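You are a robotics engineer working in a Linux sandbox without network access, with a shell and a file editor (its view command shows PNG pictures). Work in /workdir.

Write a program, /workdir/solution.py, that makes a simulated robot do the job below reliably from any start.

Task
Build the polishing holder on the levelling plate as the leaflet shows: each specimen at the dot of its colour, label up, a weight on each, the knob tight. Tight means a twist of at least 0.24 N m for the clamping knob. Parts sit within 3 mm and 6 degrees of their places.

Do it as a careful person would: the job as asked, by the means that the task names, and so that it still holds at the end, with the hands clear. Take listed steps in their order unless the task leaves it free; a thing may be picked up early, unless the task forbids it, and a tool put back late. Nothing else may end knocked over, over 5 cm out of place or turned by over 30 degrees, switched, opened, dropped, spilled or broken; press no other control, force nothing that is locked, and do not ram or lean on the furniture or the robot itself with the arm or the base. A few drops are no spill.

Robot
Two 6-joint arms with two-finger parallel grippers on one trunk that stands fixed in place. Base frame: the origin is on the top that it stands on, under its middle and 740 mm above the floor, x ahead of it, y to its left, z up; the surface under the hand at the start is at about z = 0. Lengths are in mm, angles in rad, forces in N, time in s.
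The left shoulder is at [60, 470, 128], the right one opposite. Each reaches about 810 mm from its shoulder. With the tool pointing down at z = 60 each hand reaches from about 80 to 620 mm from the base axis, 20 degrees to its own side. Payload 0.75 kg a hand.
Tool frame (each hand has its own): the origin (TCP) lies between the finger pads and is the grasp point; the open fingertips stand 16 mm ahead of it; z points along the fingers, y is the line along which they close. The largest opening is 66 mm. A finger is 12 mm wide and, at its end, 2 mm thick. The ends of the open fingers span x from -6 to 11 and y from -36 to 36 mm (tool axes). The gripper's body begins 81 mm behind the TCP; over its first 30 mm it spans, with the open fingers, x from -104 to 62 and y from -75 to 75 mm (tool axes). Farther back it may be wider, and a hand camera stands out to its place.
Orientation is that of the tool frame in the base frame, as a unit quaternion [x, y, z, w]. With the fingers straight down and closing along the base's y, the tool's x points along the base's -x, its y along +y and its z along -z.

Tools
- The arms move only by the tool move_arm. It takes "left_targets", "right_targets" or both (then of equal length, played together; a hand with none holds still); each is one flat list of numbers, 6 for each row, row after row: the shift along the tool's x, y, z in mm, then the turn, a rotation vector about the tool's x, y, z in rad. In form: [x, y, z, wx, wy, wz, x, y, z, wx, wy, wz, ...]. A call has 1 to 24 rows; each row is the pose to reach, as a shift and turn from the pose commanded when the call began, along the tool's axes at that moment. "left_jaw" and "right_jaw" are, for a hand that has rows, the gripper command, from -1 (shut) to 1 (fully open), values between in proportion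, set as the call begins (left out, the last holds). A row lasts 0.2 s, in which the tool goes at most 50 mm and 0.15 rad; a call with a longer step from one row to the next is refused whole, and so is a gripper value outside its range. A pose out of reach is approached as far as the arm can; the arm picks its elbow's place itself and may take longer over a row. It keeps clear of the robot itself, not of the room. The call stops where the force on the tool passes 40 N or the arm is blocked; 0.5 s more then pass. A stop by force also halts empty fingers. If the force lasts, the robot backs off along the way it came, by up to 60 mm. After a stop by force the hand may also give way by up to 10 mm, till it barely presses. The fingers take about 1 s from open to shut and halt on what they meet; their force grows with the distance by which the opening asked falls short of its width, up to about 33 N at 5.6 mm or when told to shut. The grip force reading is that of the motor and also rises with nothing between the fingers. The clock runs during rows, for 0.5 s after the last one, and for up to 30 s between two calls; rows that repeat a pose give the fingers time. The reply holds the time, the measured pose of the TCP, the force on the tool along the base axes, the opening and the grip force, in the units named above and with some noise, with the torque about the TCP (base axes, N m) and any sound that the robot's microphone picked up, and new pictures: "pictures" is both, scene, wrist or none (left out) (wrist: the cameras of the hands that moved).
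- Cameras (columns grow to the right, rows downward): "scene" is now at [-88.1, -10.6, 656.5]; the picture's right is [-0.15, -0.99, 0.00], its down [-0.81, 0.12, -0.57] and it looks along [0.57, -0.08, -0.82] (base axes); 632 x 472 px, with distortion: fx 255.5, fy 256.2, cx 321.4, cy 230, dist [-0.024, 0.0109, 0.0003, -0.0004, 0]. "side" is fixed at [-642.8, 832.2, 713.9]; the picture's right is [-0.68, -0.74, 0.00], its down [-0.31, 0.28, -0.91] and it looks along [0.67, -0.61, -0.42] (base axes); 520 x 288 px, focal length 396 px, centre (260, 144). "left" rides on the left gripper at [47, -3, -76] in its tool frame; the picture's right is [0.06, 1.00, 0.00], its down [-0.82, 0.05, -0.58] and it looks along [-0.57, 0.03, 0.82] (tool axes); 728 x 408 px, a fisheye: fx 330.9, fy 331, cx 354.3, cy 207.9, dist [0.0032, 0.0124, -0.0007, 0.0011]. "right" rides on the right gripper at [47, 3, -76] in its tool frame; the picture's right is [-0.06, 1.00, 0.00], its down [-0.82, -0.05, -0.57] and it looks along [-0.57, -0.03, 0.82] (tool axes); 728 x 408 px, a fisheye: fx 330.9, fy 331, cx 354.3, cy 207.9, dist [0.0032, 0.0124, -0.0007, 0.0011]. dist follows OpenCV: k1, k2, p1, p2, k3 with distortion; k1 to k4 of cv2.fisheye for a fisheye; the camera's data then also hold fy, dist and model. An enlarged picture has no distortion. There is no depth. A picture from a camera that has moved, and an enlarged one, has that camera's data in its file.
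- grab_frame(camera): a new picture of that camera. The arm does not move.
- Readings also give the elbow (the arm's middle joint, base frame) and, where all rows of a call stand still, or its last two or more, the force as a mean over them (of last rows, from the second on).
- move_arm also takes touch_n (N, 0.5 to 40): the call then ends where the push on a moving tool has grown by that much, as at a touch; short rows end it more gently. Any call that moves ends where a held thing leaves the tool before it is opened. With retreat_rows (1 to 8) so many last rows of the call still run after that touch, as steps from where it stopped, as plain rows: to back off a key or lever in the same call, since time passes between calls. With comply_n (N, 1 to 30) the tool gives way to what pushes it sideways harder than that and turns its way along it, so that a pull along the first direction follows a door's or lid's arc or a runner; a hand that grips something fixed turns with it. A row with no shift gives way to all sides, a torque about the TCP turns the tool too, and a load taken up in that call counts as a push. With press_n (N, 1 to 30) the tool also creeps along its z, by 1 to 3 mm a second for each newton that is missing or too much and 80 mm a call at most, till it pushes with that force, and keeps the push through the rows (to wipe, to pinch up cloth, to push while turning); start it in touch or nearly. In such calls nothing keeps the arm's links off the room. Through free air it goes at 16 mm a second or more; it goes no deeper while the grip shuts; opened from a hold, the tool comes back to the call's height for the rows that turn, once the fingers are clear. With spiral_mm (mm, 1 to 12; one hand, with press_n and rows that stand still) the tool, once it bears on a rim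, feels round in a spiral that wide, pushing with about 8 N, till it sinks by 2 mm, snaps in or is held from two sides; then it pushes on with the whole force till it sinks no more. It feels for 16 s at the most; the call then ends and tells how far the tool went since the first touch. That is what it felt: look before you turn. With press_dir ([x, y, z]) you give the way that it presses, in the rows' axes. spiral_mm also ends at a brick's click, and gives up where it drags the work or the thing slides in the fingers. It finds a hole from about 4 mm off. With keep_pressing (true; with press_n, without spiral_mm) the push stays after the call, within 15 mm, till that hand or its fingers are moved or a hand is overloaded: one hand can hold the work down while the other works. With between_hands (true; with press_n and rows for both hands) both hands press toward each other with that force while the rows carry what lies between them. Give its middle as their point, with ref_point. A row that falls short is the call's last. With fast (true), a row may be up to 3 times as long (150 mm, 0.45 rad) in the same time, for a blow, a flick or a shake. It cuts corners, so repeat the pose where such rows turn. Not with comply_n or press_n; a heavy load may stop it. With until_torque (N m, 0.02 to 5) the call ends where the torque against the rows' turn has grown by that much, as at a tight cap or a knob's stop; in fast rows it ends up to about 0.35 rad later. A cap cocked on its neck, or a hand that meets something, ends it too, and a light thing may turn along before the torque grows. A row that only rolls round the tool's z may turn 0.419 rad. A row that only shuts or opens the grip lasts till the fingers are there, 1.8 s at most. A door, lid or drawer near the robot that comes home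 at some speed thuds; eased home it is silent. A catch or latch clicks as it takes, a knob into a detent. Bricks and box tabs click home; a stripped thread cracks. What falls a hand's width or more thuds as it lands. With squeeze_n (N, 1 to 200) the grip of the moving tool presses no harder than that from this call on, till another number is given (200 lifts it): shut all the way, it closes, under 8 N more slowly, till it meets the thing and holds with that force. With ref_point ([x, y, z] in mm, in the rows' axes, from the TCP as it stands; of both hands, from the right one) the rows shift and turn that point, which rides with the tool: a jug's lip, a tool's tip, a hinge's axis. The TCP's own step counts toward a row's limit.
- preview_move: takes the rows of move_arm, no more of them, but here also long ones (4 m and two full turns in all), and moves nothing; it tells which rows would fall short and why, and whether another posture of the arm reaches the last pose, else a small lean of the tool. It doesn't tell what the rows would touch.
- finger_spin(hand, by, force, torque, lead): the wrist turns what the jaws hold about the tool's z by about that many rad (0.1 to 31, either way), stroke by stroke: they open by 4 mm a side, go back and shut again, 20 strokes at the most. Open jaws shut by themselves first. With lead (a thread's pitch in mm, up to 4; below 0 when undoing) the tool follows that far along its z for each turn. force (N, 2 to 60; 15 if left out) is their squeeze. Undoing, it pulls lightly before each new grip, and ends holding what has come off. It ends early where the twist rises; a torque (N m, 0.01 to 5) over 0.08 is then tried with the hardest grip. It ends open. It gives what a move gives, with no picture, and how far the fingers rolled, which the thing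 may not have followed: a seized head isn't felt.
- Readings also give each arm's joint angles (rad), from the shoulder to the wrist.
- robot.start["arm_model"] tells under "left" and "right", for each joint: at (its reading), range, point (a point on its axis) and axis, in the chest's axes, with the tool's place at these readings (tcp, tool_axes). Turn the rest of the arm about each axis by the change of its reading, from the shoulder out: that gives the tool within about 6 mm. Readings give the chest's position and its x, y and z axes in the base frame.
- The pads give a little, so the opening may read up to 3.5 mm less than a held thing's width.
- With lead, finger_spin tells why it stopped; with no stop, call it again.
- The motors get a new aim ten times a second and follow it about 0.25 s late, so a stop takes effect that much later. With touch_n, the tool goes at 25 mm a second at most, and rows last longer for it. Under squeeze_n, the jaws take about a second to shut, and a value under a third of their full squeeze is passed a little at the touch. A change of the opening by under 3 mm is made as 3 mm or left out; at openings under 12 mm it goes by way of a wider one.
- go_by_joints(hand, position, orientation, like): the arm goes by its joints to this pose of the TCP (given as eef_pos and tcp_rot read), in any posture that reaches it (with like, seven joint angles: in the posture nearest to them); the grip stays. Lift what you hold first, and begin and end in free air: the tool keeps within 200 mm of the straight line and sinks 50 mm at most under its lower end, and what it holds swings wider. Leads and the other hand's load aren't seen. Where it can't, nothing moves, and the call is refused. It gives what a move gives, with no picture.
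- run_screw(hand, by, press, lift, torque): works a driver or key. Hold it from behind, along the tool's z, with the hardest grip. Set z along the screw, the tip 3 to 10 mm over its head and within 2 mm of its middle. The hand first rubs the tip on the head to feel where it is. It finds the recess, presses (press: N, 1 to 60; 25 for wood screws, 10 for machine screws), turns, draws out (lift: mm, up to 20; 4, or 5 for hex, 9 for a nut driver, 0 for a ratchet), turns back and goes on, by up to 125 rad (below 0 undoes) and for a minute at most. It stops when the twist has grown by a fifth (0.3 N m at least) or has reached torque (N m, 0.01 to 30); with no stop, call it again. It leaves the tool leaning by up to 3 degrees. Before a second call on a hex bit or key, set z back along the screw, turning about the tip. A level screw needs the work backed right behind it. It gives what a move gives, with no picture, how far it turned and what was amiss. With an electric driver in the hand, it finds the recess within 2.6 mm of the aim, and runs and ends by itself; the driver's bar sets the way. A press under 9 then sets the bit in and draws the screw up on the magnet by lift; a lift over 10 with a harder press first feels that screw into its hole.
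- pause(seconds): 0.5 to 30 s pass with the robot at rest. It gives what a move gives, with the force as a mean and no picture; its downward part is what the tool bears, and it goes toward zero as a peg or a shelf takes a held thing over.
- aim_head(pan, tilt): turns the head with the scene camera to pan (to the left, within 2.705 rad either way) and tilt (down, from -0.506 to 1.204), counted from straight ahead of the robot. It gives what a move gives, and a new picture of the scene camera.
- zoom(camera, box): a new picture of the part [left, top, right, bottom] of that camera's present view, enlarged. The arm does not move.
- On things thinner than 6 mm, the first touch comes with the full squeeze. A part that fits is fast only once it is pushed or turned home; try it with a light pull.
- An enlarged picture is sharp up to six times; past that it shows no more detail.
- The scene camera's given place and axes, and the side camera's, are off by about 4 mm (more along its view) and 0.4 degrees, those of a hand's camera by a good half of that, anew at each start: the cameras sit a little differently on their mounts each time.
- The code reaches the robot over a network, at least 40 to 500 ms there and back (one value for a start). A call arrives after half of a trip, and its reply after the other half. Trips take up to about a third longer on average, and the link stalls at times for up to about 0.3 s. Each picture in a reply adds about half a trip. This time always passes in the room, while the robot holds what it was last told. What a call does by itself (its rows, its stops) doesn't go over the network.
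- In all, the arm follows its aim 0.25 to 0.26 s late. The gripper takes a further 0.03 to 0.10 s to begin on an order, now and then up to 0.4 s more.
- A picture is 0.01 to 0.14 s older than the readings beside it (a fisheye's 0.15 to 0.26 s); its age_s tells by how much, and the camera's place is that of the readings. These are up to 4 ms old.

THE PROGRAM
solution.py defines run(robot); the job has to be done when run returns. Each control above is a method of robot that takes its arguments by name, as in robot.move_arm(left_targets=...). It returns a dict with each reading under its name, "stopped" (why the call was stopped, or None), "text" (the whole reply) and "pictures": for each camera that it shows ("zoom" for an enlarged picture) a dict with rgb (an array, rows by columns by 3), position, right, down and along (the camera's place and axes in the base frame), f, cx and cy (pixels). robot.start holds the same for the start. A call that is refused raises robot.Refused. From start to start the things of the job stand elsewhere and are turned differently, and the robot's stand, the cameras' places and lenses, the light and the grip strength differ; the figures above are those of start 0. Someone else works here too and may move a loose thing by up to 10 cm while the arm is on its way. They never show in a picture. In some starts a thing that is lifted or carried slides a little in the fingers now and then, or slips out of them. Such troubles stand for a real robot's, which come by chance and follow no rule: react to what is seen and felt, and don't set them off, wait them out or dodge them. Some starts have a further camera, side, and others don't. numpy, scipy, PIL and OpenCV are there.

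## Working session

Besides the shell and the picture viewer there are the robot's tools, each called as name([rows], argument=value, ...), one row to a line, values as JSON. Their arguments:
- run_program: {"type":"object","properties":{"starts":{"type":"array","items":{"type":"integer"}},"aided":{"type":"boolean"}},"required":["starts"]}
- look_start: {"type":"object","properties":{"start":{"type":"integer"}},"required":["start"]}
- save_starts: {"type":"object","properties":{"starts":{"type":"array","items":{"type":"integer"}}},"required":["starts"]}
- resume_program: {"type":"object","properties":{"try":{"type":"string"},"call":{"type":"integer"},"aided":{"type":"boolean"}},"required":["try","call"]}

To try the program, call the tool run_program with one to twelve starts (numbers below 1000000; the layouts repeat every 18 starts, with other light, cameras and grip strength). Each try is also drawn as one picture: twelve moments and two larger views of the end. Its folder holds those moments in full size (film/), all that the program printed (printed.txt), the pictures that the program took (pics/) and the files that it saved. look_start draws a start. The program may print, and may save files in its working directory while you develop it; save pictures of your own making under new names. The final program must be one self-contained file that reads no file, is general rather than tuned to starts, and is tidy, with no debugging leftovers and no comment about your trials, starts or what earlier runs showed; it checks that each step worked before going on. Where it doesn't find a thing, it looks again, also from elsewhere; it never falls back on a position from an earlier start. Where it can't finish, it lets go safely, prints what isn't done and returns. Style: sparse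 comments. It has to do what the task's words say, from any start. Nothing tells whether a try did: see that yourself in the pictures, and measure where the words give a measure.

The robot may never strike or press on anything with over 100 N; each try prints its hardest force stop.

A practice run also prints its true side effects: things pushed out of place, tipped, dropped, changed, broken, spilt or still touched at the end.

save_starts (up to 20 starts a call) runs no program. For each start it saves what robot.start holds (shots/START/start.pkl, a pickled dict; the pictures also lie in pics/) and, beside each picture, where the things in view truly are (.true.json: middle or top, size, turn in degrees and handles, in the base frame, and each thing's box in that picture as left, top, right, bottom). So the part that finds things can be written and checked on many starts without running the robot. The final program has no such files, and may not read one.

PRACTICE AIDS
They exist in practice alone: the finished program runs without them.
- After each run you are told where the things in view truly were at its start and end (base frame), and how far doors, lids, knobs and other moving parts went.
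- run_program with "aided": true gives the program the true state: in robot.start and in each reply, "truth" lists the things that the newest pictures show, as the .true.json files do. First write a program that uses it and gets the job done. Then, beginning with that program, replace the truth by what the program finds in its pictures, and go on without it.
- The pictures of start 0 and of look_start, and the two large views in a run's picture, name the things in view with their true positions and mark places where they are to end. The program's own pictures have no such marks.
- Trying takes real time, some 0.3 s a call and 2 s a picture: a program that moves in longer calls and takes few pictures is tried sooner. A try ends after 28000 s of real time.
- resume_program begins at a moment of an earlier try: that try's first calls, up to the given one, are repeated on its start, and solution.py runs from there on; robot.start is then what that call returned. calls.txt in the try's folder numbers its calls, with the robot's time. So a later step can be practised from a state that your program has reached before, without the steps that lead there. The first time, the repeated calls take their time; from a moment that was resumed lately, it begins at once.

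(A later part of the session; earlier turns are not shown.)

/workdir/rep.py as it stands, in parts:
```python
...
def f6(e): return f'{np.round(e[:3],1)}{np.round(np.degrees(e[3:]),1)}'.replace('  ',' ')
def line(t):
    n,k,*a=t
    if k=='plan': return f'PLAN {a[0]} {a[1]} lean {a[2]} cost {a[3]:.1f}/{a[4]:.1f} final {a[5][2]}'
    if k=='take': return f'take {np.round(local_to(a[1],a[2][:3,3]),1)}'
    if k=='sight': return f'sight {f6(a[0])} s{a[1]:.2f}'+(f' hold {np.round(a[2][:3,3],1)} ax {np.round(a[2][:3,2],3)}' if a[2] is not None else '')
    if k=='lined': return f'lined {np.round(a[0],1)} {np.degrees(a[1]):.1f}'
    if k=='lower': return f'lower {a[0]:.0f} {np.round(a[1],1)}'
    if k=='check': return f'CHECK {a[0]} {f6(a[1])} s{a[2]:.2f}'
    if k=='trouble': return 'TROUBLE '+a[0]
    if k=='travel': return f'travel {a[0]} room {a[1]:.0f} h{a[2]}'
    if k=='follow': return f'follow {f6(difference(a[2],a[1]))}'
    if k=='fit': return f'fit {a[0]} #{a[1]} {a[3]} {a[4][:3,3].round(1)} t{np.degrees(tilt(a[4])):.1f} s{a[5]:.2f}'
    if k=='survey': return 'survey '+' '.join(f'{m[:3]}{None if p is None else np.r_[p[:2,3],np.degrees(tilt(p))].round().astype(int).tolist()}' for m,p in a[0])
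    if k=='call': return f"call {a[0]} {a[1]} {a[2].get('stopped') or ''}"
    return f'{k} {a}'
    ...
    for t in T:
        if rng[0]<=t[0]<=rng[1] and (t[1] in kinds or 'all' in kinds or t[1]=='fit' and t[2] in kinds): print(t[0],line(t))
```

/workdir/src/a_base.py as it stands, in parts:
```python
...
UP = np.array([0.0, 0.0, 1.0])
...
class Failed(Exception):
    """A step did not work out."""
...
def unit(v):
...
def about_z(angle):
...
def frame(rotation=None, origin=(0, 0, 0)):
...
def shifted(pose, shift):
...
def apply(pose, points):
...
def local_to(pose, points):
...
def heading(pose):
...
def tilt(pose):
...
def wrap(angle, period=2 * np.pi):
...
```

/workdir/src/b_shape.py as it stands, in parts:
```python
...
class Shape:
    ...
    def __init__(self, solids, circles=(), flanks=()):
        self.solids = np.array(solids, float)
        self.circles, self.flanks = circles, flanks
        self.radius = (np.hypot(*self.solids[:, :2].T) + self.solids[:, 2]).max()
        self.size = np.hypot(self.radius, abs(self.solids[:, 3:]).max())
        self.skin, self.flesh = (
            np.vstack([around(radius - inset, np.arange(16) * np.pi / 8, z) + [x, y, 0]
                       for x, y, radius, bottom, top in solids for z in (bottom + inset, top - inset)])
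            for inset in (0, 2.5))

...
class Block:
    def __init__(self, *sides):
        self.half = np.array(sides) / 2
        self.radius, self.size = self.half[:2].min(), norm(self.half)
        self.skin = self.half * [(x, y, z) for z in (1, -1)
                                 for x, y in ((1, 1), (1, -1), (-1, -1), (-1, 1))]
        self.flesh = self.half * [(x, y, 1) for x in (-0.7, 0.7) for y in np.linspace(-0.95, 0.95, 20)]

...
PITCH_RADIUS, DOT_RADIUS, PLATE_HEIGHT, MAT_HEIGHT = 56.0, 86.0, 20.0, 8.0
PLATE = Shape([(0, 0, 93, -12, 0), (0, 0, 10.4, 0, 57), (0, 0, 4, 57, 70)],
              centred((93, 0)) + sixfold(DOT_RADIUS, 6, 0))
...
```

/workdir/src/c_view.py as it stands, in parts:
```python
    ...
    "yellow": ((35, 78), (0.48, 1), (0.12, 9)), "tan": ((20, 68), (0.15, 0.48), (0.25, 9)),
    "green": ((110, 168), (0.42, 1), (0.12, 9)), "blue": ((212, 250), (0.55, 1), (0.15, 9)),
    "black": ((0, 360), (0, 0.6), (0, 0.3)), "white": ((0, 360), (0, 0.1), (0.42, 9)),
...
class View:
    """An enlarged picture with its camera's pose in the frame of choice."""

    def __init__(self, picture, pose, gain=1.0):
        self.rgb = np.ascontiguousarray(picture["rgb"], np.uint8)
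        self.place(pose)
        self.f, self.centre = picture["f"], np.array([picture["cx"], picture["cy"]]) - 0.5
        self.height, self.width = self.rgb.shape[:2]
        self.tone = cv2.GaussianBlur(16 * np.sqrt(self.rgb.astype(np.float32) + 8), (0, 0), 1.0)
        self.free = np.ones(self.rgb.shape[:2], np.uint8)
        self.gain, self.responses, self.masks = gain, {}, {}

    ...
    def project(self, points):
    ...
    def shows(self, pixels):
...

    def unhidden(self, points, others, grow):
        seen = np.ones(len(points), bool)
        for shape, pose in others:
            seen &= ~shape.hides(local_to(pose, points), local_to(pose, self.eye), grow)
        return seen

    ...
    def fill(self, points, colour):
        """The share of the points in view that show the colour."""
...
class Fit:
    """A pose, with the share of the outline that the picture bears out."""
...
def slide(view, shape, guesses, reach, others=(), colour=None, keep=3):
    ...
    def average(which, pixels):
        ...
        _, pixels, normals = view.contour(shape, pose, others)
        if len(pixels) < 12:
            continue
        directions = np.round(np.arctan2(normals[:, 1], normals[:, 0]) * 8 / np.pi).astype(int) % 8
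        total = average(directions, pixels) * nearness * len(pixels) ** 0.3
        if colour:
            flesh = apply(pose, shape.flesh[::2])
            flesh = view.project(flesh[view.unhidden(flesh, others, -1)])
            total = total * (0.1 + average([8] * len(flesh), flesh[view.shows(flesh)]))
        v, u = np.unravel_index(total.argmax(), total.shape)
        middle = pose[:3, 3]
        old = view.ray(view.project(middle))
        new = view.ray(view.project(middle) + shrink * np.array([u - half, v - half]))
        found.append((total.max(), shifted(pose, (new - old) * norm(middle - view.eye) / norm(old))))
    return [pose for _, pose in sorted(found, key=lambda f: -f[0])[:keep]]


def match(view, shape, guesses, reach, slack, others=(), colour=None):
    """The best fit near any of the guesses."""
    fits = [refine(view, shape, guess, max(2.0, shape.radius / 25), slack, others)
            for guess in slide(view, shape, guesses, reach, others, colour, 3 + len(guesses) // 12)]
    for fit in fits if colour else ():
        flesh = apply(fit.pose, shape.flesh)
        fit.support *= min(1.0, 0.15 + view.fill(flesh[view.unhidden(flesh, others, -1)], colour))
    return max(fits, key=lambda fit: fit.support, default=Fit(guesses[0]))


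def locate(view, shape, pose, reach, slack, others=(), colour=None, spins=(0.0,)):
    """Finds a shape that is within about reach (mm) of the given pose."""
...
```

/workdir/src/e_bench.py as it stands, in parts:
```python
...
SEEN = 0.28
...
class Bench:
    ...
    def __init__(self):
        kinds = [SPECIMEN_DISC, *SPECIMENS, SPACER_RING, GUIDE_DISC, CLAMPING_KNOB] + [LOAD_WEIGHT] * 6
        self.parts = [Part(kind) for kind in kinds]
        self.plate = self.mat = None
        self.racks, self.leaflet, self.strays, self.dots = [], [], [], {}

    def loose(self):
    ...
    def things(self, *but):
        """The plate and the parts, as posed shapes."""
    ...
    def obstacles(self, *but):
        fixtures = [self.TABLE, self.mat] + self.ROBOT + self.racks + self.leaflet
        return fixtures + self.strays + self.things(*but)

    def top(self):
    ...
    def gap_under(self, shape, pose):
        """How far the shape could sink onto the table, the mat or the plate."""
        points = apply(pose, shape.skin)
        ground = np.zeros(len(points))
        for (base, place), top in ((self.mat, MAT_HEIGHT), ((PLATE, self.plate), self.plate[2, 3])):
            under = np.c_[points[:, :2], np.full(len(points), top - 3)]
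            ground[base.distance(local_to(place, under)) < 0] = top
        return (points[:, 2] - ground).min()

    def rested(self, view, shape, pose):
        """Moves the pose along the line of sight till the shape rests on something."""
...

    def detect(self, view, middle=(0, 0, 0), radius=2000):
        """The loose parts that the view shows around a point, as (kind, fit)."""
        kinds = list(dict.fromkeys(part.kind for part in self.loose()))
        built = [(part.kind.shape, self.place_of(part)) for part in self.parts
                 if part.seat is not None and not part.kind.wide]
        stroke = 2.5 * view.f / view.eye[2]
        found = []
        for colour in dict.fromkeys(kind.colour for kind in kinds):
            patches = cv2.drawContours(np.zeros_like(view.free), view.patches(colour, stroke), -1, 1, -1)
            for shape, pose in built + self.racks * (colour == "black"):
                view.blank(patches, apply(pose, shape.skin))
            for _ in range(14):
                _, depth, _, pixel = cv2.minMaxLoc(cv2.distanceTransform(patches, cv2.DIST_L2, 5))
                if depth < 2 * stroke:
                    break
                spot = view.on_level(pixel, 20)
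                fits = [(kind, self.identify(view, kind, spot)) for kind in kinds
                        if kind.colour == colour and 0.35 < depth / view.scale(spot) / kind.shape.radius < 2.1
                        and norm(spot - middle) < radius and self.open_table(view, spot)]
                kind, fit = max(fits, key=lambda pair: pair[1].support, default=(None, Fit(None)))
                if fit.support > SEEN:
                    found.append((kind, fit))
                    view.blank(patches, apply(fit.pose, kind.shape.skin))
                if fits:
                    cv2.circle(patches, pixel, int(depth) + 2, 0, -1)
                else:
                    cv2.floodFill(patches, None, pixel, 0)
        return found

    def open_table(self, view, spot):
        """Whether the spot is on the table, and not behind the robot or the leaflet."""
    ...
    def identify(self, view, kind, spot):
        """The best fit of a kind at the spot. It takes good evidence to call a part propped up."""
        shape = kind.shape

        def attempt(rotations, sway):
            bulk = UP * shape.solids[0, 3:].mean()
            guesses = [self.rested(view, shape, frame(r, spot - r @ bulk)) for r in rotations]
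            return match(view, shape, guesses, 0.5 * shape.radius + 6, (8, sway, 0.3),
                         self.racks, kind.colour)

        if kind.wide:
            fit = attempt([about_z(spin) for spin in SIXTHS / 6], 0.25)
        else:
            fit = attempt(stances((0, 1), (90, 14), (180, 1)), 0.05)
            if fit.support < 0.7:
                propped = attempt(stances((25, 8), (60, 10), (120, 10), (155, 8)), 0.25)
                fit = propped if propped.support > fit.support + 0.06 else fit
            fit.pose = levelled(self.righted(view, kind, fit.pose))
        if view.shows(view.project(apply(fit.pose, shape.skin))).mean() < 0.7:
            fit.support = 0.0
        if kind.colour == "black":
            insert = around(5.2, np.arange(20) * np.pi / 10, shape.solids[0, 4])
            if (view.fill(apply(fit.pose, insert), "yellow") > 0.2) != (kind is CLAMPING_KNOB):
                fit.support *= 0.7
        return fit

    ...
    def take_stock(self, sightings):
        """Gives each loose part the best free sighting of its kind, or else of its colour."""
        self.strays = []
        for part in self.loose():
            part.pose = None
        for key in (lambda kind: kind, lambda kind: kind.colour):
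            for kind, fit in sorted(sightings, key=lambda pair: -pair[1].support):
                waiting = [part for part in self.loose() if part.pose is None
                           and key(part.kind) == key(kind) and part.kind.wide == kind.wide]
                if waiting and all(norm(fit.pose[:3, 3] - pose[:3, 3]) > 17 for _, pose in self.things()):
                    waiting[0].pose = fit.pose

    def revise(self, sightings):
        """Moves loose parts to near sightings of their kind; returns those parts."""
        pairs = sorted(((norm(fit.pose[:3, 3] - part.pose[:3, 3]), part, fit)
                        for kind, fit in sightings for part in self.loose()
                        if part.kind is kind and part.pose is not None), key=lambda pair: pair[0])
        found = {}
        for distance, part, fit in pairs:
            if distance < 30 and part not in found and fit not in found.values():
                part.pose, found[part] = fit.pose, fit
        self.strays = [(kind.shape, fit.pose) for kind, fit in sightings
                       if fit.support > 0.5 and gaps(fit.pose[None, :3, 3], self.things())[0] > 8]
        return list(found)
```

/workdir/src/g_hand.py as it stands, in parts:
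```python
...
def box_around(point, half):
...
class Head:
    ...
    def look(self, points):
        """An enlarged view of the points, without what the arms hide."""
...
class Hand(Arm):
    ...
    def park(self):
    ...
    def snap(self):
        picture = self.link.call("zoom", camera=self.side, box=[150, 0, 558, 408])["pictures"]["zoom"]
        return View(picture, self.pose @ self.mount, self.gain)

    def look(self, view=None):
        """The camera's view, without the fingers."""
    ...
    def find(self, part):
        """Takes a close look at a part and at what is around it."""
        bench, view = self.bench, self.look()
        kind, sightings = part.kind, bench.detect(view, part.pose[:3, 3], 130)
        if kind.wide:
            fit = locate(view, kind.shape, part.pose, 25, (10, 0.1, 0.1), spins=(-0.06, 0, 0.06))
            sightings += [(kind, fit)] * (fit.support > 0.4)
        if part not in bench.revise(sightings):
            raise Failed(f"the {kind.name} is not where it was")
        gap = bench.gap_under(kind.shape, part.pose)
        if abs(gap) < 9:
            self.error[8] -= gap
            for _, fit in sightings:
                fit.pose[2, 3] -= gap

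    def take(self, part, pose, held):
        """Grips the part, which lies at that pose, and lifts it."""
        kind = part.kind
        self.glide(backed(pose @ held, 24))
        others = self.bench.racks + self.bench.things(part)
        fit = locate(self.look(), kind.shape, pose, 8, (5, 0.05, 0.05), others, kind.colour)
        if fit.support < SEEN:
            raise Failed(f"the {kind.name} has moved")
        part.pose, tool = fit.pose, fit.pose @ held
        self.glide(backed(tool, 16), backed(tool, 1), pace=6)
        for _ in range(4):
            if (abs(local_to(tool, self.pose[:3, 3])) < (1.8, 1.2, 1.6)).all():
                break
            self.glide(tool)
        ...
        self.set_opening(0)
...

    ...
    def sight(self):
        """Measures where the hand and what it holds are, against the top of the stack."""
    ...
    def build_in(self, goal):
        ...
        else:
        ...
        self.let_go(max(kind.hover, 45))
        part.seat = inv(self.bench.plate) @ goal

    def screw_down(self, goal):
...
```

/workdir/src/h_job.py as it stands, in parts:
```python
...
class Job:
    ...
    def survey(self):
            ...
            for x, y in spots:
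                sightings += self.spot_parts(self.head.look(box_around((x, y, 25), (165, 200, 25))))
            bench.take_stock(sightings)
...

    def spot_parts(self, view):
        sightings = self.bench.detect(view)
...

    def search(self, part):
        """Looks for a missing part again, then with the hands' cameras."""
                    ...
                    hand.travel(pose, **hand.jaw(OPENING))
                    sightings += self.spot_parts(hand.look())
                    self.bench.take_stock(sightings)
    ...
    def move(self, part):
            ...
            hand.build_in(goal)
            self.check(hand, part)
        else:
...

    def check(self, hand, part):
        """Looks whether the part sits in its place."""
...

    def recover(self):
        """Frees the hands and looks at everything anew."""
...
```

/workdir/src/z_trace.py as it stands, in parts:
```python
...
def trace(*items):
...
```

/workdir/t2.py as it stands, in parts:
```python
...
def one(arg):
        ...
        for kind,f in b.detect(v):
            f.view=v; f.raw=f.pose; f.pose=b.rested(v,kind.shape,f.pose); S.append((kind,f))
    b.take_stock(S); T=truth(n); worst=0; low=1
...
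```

```bash
cd /workdir && python3 - <<'E'
p='src/c_view.py'; s=open(p).read()
s=s.replace('''    """An enlarged picture with its camera's pose in the frame of choice."""

    def __init__(self, picture, pose, gain=1.0):''','''    """An enlarged picture with its camera's pose. doubt is the credit for a fit of the wrong colour."""

    def __init__(self, picture, pose, gain=1.0, doubt=0.15):''')
s=s.replace("self.gain, self.responses, self.masks = gain, {}, {}","self.gain, self.doubt, self.responses, self.masks = gain, doubt, {}, {}")
s=s.replace("total = total * (0.1 + average(","total = total * (view.doubt + average(")
s=s.replace("min(1.0, 0.15 + view.fill(","min(1.0, view.doubt + view.fill(")
s=s.replace('"blue": ((212, 250), (0.55, 1)','"blue": ((212, 250), (0.45, 1)')
open(p,'w').write(s)

p='src/e_bench.py'; s=open(p).read()
s=s.replace("self.racks, self.leaflet, self.strays, self.dots = [], [], [], {}","self.racks, self.leaflet, self.dots = [], [], {}")
s=s.replace('''        fixtures = [self.TABLE, self.mat] + self.ROBOT + self.racks + self.leaflet
        return fixtures + self.strays + self.things(*but)
''','''        return [self.TABLE, self.mat] + self.ROBOT + self.racks + self.leaflet + self.things(*but)
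''')
s=s.replace("        self.strays = []\n","")
s=s[:s.index("    def revise(")]+'''    def sits(self, view, part, goal):
        """The part's pose, if the view shows it sitting at the goal."""
        kind = part.kind
        fit = locate(view, kind.shape, goal, 10, (6, 0.08, 0.1), self.things(part), kind.colour)
        toward, off = unit(view.eye - goal[:3, 3]), (fit.pose - goal)[:3, 3]
        trace("check", kind.name, np.r_[off, norm(np.cross(off, toward)), off @ toward, np.degrees(tilt(fit.pose))], fit.support)
        good = norm(np.cross(off, toward)) < 2.8 and -8 < off @ toward < 5 and tilt(fit.pose) < 0.1
        return fit.pose if good and fit.support > SEEN else None


'''
s=s.replace('''    def detect(self, view, middle=(0, 0, 0), radius=2000):
        """The loose parts that the view shows around a point, as (kind, fit)."""''','''    def detect(self, view):
        """The loose parts that the view shows, as (kind, fit)."""''')
s=s.replace("                        and norm(spot - middle) < radius and self.open_table(view, spot)]","                        and self.open_table(view, spot)]")
s=s.replace('''                if fit.support > SEEN:
                    found.append((kind, fit))
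''','''                if fit.support > SEEN and view.share(apply(fit.pose, kind.shape.skin)) > 0.7:
                    found.append((kind, Fit(self.rested(view, kind.shape, fit.pose), fit.support)))
''')
s=s.replace('''        if view.shows(view.project(apply(fit.pose, shape.skin))).mean() < 0.7:
            fit.support = 0.0
''','')
s=s.replace('''        """How far the shape could sink onto the table, the mat or the plate."""
        points = apply(pose, shape.skin)
        ground = np.zeros(len(points))
        for (base, place), top in ((self.mat, MAT_HEIGHT), ((PLATE, self.plate), self.plate[2, 3])):
            under''','''        """How far the shape could sink onto the table, the mat or the holder."""
        points = apply(pose, shape.skin)
        ground = np.zeros(len(points))
        for base, place in (self.mat, (PLATE, self.plate), self.top()):
            top = place[2, 3] + base.level
            under''')
s=s.replace('''            bulk = UP * shape.solids[0, 3:].mean()
            guesses = [self.rested(view, shape, frame(r, spot - r @ bulk)) for r in rotations]
            return match(view, shape, guesses, 0.5 * shape.radius + 6, (8, sway, 0.3),
                         self.racks, kind.colour)
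''','''            guesses = [self.rested(view, shape, frame(r, spot - r @ shape.bulk)) for r in rotations]
            return match(view, shape, guesses, 0.4 * shape.radius + 10, (8, sway, 0.3),
                         self.racks, kind.colour)
''')
open(p,'w').write(s)

p='src/b_shape.py'; s=open(p).read()
s=s.replace('''        self.skin, self.flesh = (''','''        self.bulk, self.level = UP * self.solids[0, 3:].mean(), self.solids[0, 4]
        self.skin, self.flesh = (''')
s=s.replace('''        self.radius, self.size = self.half[:2].min(), norm(self.half)''','''        self.radius, self.size, self.level = self.half[:2].min(), norm(self.half), self.half[2]''')
open(p,'w').write(s)
p='src/c_view.py'; s=open(p).read()
s=s.replace('''    def unhidden(self''','''    def share(self, points):
        return self.shows(self.project(points)).mean()

    def unhidden(self''')
open(p,'w').write(s)

p='src/g_hand.py'; s=open(p).read()
s=s.replace("return View(picture, self.pose @ self.mount, self.gain)","return View(picture, self.pose @ self.mount, self.gain, 0.6)")
a=s.index("        bench, view = self.bench, self.look()"); b=s.index("    def take(")
s=s[:a]+'''        bench, view, kind = self.bench, self.look(), part.kind
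        fit = bench.identify(view, kind, apply(part.pose, kind.shape.bulk))
        if fit.support < 0.4:
            raise Failed(f"the {kind.name} is not where it was")
        gap = bench.gap_under(kind.shape, fit.pose)
        gap *= 0.7 * (abs(gap) < 9)
        self.error[8] -= gap
        view.place(self.pose @ self.mount)
        shift = fit.pose[:3, 3] - UP * gap - part.pose[:3, 3]
        part.pose = shifted(fit.pose, -UP * gap)
        for other in bench.loose():
            if other is not part and other.pose is not None and norm((other.pose - part.pose)[:3, 3]) < 110:
                shape, guess = other.kind.shape, shifted(other.pose, shift * (norm(shift) < 8))
                fit = locate(view, shape, guess, 8, (4, 0.05, 0.1), bench.racks, other.kind.colour)
                if fit.support > 0.5 and view.share(apply(fit.pose, shape.skin)) > 0.7:
                    other.pose = fit.pose

'''+s[b:]
open(p,'w').write(s)

p='src/h_job.py'; s=open(p).read()
a=s.index("    def spot_parts("); b=s.index("    def search(")
s=s[:a]+s[b:]
s=s.replace("self.spot_parts(self.head.look(","bench.detect(self.head.look(").replace("self.spot_parts(hand.look())","self.bench.detect(hand.look())")
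a=s.index("    def check("); b=s.index("    def recover(")
s=s[:a]+'''    def view_holder(self):
        self.park()
        return self.head.look(box_around(self.bench.plate[:3, 3] + 35 * UP, (100, 100, 35)))

    def check(self, hand, part, goal):
        """Looks whether the part sits in its place, if need be with both cameras."""
        bench, kind = self.bench, part.kind
        pose = None if kind.wide else bench.sits(hand.sight(), part, goal)
        if pose is None:
            pose = bench.sits(self.view_holder(), part, goal)
        if pose is None:
            raise Failed(f"the {kind.name} does not sit right")
        askew = wrap(heading(pose) - heading(bench.plate), np.pi / 3) * kind.wide
        part.seat = frame(about_z(askew), local_to(bench.plate, goal[:3, 3]))

'''+s[b:]
s=s.replace("self.check(hand, part)","self.check(hand, part, goal)")
open(p,'w').write(s)
p='src/g_hand.py'; s=open(p).read()
s=s.replace("        part.seat = inv(self.bench.plate) @ goal\n","        part.pose = goal\n")
open(p,'w').write(s)
p='rep.py'; s=open(p).read()
s=s.replace("f'CHECK {a[0]} {f6(a[1])} s","f'CHECK {a[0]} {np.round(a[1],1)} s").replace("or t[1]=='fit' and t[2] in kinds","or t[1]=='fit' and '@'+t[2] in kinds")
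open(p,'w').write(s)
p='t2.py'; s=open(p).read()
s=s.replace("f.pose=b.rested(v,kind.shape,f.pose);","")
open(p,'w').write(s)
E
python3 build.py
```

```text
(no output)
```

run_program(starts=[4,0])

```text
start 4: the program ran to its end; ended at 346 s after 245 calls; force stops 0; side effects: ph knob is still touched; picture: runs/015_start4/film.png
truly, at the start (base frame, mm): specimen disc middle [253.0, 195.0, 20.0], turned -90.0 degrees; guide disc middle [462.0, 330.0, 19.0], turned 167.0 degrees; spacer ring middle [268.0, 376.0, 12.0], turned 8.0 degrees; green specimen middle [246.0, -228.0, 20.0], turned -56.0 degrees; load weight middle [320.0, -170.0, 32.0], turned -90.0 degrees; black specimen middle [195.0, -170.0, 20.0], turned -90.0 degrees; load weight middle [320.0, -240.0, 32.0], turned -90.0 degrees; yellow specimen middle [200.0, -357.0, 20.0], turned -163.0 degrees; load weight middle [320.0, -310.0, 32.0], turned -90.0 degrees; red specimen middle [254.0, -384.0, 20.0], turned 94.0 degrees; load weight middle [460.0, -199.0, 31.0], turned -154.0 degrees; blue specimen middle [195.0, -267.0, 20.0], turned -91.0 degrees; load weight middle [452.0, -292.0, 31.0], turned 68.0 degrees; white specimen middle [263.0, -140.0, 20.0], turned 106.0 degrees; load weight middle [466.0, -347.0, 31.0], turned 130.0 degrees; clamping knob middle [285.0, 325.0, 17.0], turned -90.0 degrees
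truly, at the end (base frame, mm): specimen disc middle [270.0, -10.0, 32.0], turned -89.0 degrees; guide disc middle [270.0, -10.0, 67.0], turned 150.0 degrees; spacer ring middle [270.0, -11.0, 50.0], turned -67.0 degrees; green specimen middle [270.0, -66.0, 32.0], turned -47.0 degrees; load weight middle [320.0, -170.0, 32.0], turned -90.0 degrees; black specimen middle [319.0, -38.0, 32.0], turned -55.0 degrees; load weight middle [320.0, -240.0, 32.0], turned -90.0 degrees; yellow specimen middle [319.0, 18.0, 32.0], turned -49.0 degrees; load weight middle [320.0, -310.0, 32.0], turned -90.0 degrees; red specimen middle [269.0, 46.0, 32.0], turned -26.0 degrees; load weight middle [460.0, -199.0, 31.0], turned -154.0 degrees; blue specimen middle [221.0, 18.0, 32.0], turned -106.0 degrees; load weight middle [452.0, -292.0, 31.0], turned 68.0 degrees; white specimen middle [221.0, -39.0, 32.0], turned 127.0 degrees; load weight middle [466.0, -347.0, 31.0], turned 130.0 degrees; clamping knob middle [271.0, -11.0, 104.0], turned -128.0 degrees
Traceback (most recent call last):
  File "solution.py", line 1546, in run
    _run(robot)
    ~~~~^^^^^^^
  File "solution.py", line 1514, in run
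    Job(robot).run()
    ~~~~~~~~~~~~~~^^
  File "solution.py", line 1502, in run
    self.move(part)
    ~~~~~~~~~^^^^^^
  File "solution.py", line 1455, in move
    hand.build_in(goal)
    ~~~~~~~~~~~~~^^^^^^
  File "solution.py", line 1351, in build_in
    if self.screw_down(goal) if kind is CLAMPING_KNOB else self.lower(shifted(goal, offset)):
       ~~~~~~~~~~~~~~~^^^^^^
  File "solution.py", line 1359, in screw_down
    raise SystemExit
SystemExit

start 0: the program ran to its end; ended at 420 s after 281 calls; force stops 0; side effects: ph knob is still touched; picture: runs/015_start0/film.png
truly, at the start (base frame, mm): specimen disc middle [253.0, 95.0, 20.0], turned -90.0 degrees; guide disc middle [476.0, 194.0, 19.0], turned -10.0 degrees; spacer ring middle [187.0, 243.0, 14.0], turned 102.0 degrees; green specimen middle [241.0, -344.0, 20.0], turned -94.0 degrees; load weight middle [320.0, -270.0, 32.0], turned -90.0 degrees; black specimen middle [66.0, -125.0, 12.0], turned -125.0 degrees; load weight middle [320.0, -340.0, 32.0], turned -90.0 degrees; yellow specimen middle [94.0, -267.0, 12.0], turned -125.0 degrees; load weight middle [309.0, -462.0, 31.0], turned -19.0 degrees; red specimen middle [229.0, -463.0, 20.0], turned 69.0 degrees; load weight middle [369.0, -244.0, 32.0], turned 12.0 degrees; blue specimen middle [175.0, -323.0, 20.0], turned -101.0 degrees; load weight middle [380.0, -340.0, 32.0], turned -90.0 degrees; white specimen middle [258.0, -270.0, 20.0], turned -90.0 degrees; load weight middle [348.0, -408.0, 31.0], turned -169.0 degrees; clamping knob middle [291.0, 262.0, 17.0], turned 83.0 degrees
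truly, at the end (base frame, mm): specimen disc middle [270.0, -110.0, 32.0], turned -90.0 degrees; guide disc middle [270.0, -110.0, 67.0], turned -30.0 degrees; spacer ring middle [270.0, -110.0, 50.0], turned 24.0 degrees; green specimen middle [271.0, -167.0, 32.0], turned -73.0 degrees; load weight middle [320.0, -270.0, 32.0], turned -90.0 degrees; black specimen middle [319.0, -138.0, 32.0], turned -105.0 degrees; load weight middle [320.0, -340.0, 32.0], turned -90.0 degrees; yellow specimen middle [320.0, -82.0, 32.0], turned -56.0 degrees; load weight middle [309.0, -462.0, 31.0], turned -19.0 degrees; red specimen middle [271.0, -54.0, 32.0], turned 10.0 degrees; load weight middle [369.0, -244.0, 32.0], turned 11.0 degrees; blue specimen middle [221.0, -82.0, 32.0], turned -128.0 degrees; load weight middle [380.0, -340.0, 32.0], turned -90.0 degrees; white specimen middle [222.0, -139.0, 32.0], turned -70.0 degrees; load weight middle [348.0, -408.0, 31.0], turned -169.0 degrees; clamping knob middle [270.0, -109.0, 104.0], turned 33.0 degrees
the clamping knob is not where it was
Traceback (most recent call last):
  File "solution.py", line 1546, in run
    _run(robot)
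    ~~~~^^^^^^^
  File "solution.py", line 1514, in run
    Job(robot).run()
    ~~~~~~~~~~~~~~^^
  File "solution.py", line 1502, in run
    self.move(part)
    ~~~~~~~~~^^^^^^
  File "solution.py", line 1455, in move
    hand.build_in(goal)
    ~~~~~~~~~~~~~^^^^^^
  File "solution.py", line 1351, in build_in
    if self.screw_down(goal) if kind is CLAMPING_KNOB else self.lower(shifted(goal, offset)):
       ~~~~~~~~~~~~~~~^^^^^^
  File "solution.py", line 1359, in screw_down
    raise SystemExit
SystemExit
```

```bash
cd /workdir && python3 rep.py 015_start0 180 999 plan take sight lined lower check trouble @identify @take @measure_hold | grep -v "identify.* s0.[012]" | cut -c1-130 | tail -42; python3 rep.py 015_start4 225 999 plan take sight lined lower check trouble @identify @take @measure_hold | cut -c1-130| tail -14
```

```text
244 fit identify #244 WEIGHT [661.5 418.5  12.8] t89.6 s0.50
244 fit identify #244 WEIGHT [648.4 431.5  23.9] t123.6 s0.49
247 fit identify #247 WEIGHT [ 338.9 -408.7   28.8] t0.4 s0.57
247 fit identify #247 WEIGHT [ 343.5 -412.8   28.9] t19.5 s0.40
247 fit identify #247 WEIGHT [ 312.7 -270.7   29.1] t0.2 s0.67
247 fit identify #247 WEIGHT [ 319.3 -275.9   30.4] t23.1 s0.43
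247 fit identify #247 WEIGHT [ 311.8 -340.9   29.4] t0.0 s0.57
247 fit identify #247 WEIGHT [ 318.2 -346.5   29.6] t22.9 s0.39
247 fit identify #247 WEIGHT [ 299.8 -463.1   28.5] t0.4 s0.62
247 fit identify #247 WEIGHT [ 302.7 -466.5   27.9] t13.5 s0.56
247 fit identify #247 WEIGHT [ 372.2 -341.5   28.9] t0.4 s0.66
247 fit identify #247 WEIGHT [ 378.7 -346.4   29.5] t25.3 s0.40
248 fit identify #248 KNOB [284.4 261.7  20.3] t0.3 s0.48
248 fit identify #248 KNOB [282.  259.5  24.3] t6.9 s0.51
249 fit identify #249 WEIGHT [ 361.5 -243.4   29.8] t0.7 s0.74
249 fit identify #249 WEIGHT [ 372.1 -341.4   29.3] t0.4 s0.71
249 fit identify #249 WEIGHT [ 345.2 -415.3   28.5] t25.1 s0.59
250 fit identify #250 WEIGHT [656.8 476.6  23.8] t124.1 s0.32
250 fit identify #250 WEIGHT [675.8 432.5  16.3] t89.7 s0.37
250 fit identify #250 WEIGHT [651.2 408.9  27.4] t123.6 s0.32
251 fit identify #251 WEIGHT [ 379.1 -348.2   19.3] t90.1 s0.87
252 fit identify #252 WEIGHT [672.4 441.4  12.1] t90.1 s0.32
252 fit identify #252 WEIGHT [656.  411.9  23.4] t123.3 s0.35
252 fit identify #252 WEIGHT [657.2 376.2  22.1] t123.8 s0.30
252 PLAN clamping knob left lean 0 cost 5.1/0.1 final False
254 fit identify #254 KNOB [288.7 259.9  17.7] t0.7 s0.83
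254 PLAN clamping knob left lean 0 cost 5.1/0.0 final False
256 fit take #256 KNOB [289.3 260.4  16.2] t1.0 s0.75
257 take [-0.3 -0.6 -1. ]
261 fit measure_hold #261 KNOB [187.9  51.   52.1] t0.9 s0.84
263 lower -1 [0.5 0.7 1. ]
264 lower -2 [0.7 0.6 1. ]
266 PLAN clamping knob right lean 0 cost 0.2/0.1 final True
269 fit identify #269 KNOB [191.1  53.1  18.9] t0.3 s0.76
269 PLAN clamping knob right lean 0 cost 0.1/0.0 final True
271 fit take #271 KNOB [190.7  52.9  16.4] t0.4 s0.73
272 take [ 0.7 -0.3  0. ]
276 fit measure_hold #276 KNOB [ 262.8 -108.9  119.4] t0.7 s0.74
276 sight [-0.2 0.5 2.5][-0.  0.2 1.4] s0.45 hold [-0.6  0.1 10.4] ax [ 0.01  0.   -1.  ]
278 fit measure_hold #278 KNOB [ 262.  -108.3  108.3] t0.6 s0.74
278 sight [ 0.4 -0.6 0.2][-0.1 0.2 -1.2] s0.47 hold [-0.7  0.1 10.5] ax [ 0.02  0.   -1.  ]
281 lined [ 0.   0.4 18.6] 0.2
225 lower -2 [-0.1  0.  -0.9]
229 CHECK guide disc [ 0.2 -0.4 -0.2  0.4 -0.3  0.1] s0.58
229 PLAN clamping knob left lean 0 cost 0.1/0.1 final True
231 fit identify #231 KNOB [284.7 321.7  18.4] t0.5 s0.80
231 PLAN clamping knob left lean 0 cost 0.1/0.0 final True
233 fit take #233 KNOB [284.7 322.3  18. ] t1.2 s0.75
235 take [-0.6  0.5 -0.2]
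239 fit measure_hold #239 KNOB [272.2 -11.2 114.8] t1.1 s0.82
239 sight [-0.1 1.  2.6][-0.3 -0.7 -1.2] s0.58 hold [ 1.   0.1 10.2] ax [ 0.  0. -1.]
241 fit measure_hold #241 KNOB [270.9 -12.6 104.3] t0.2 s0.84
241 sight [-0.3 -0.3 -0.2][-0. -0.3 -0.6] s0.57 hold [ 0.9  0.1 10.3] ax [ 0.  0. -1.]
245 lined [ 0.4  0.2 18.3] 0.1
```

```bash
cd /workdir && python3 rep.py 015_start0 228 238 plan check trouble @identify | cut -c1-130 | head -8; python3 ov.py 015_start0 2 700 276 278 $(python3 rep.py 015_start0 trouble | awk '{print $1}' | head -1) 271
```

```text
233 CHECK guide disc [ 0.4 -0.4 -0.3  0.4 -0.6  0.1] s0.59
233 PLAN clamping knob left lean -12 cost 5.6/0.3 final False
235 fit identify #235 KNOB [288.1 260.2  15.1] t0.2 s0.38
235 fit identify #235 KNOB [289.4 260.2  15.8] t11.3 s0.41
235 TROUBLE the clamping knob is not where it was
```

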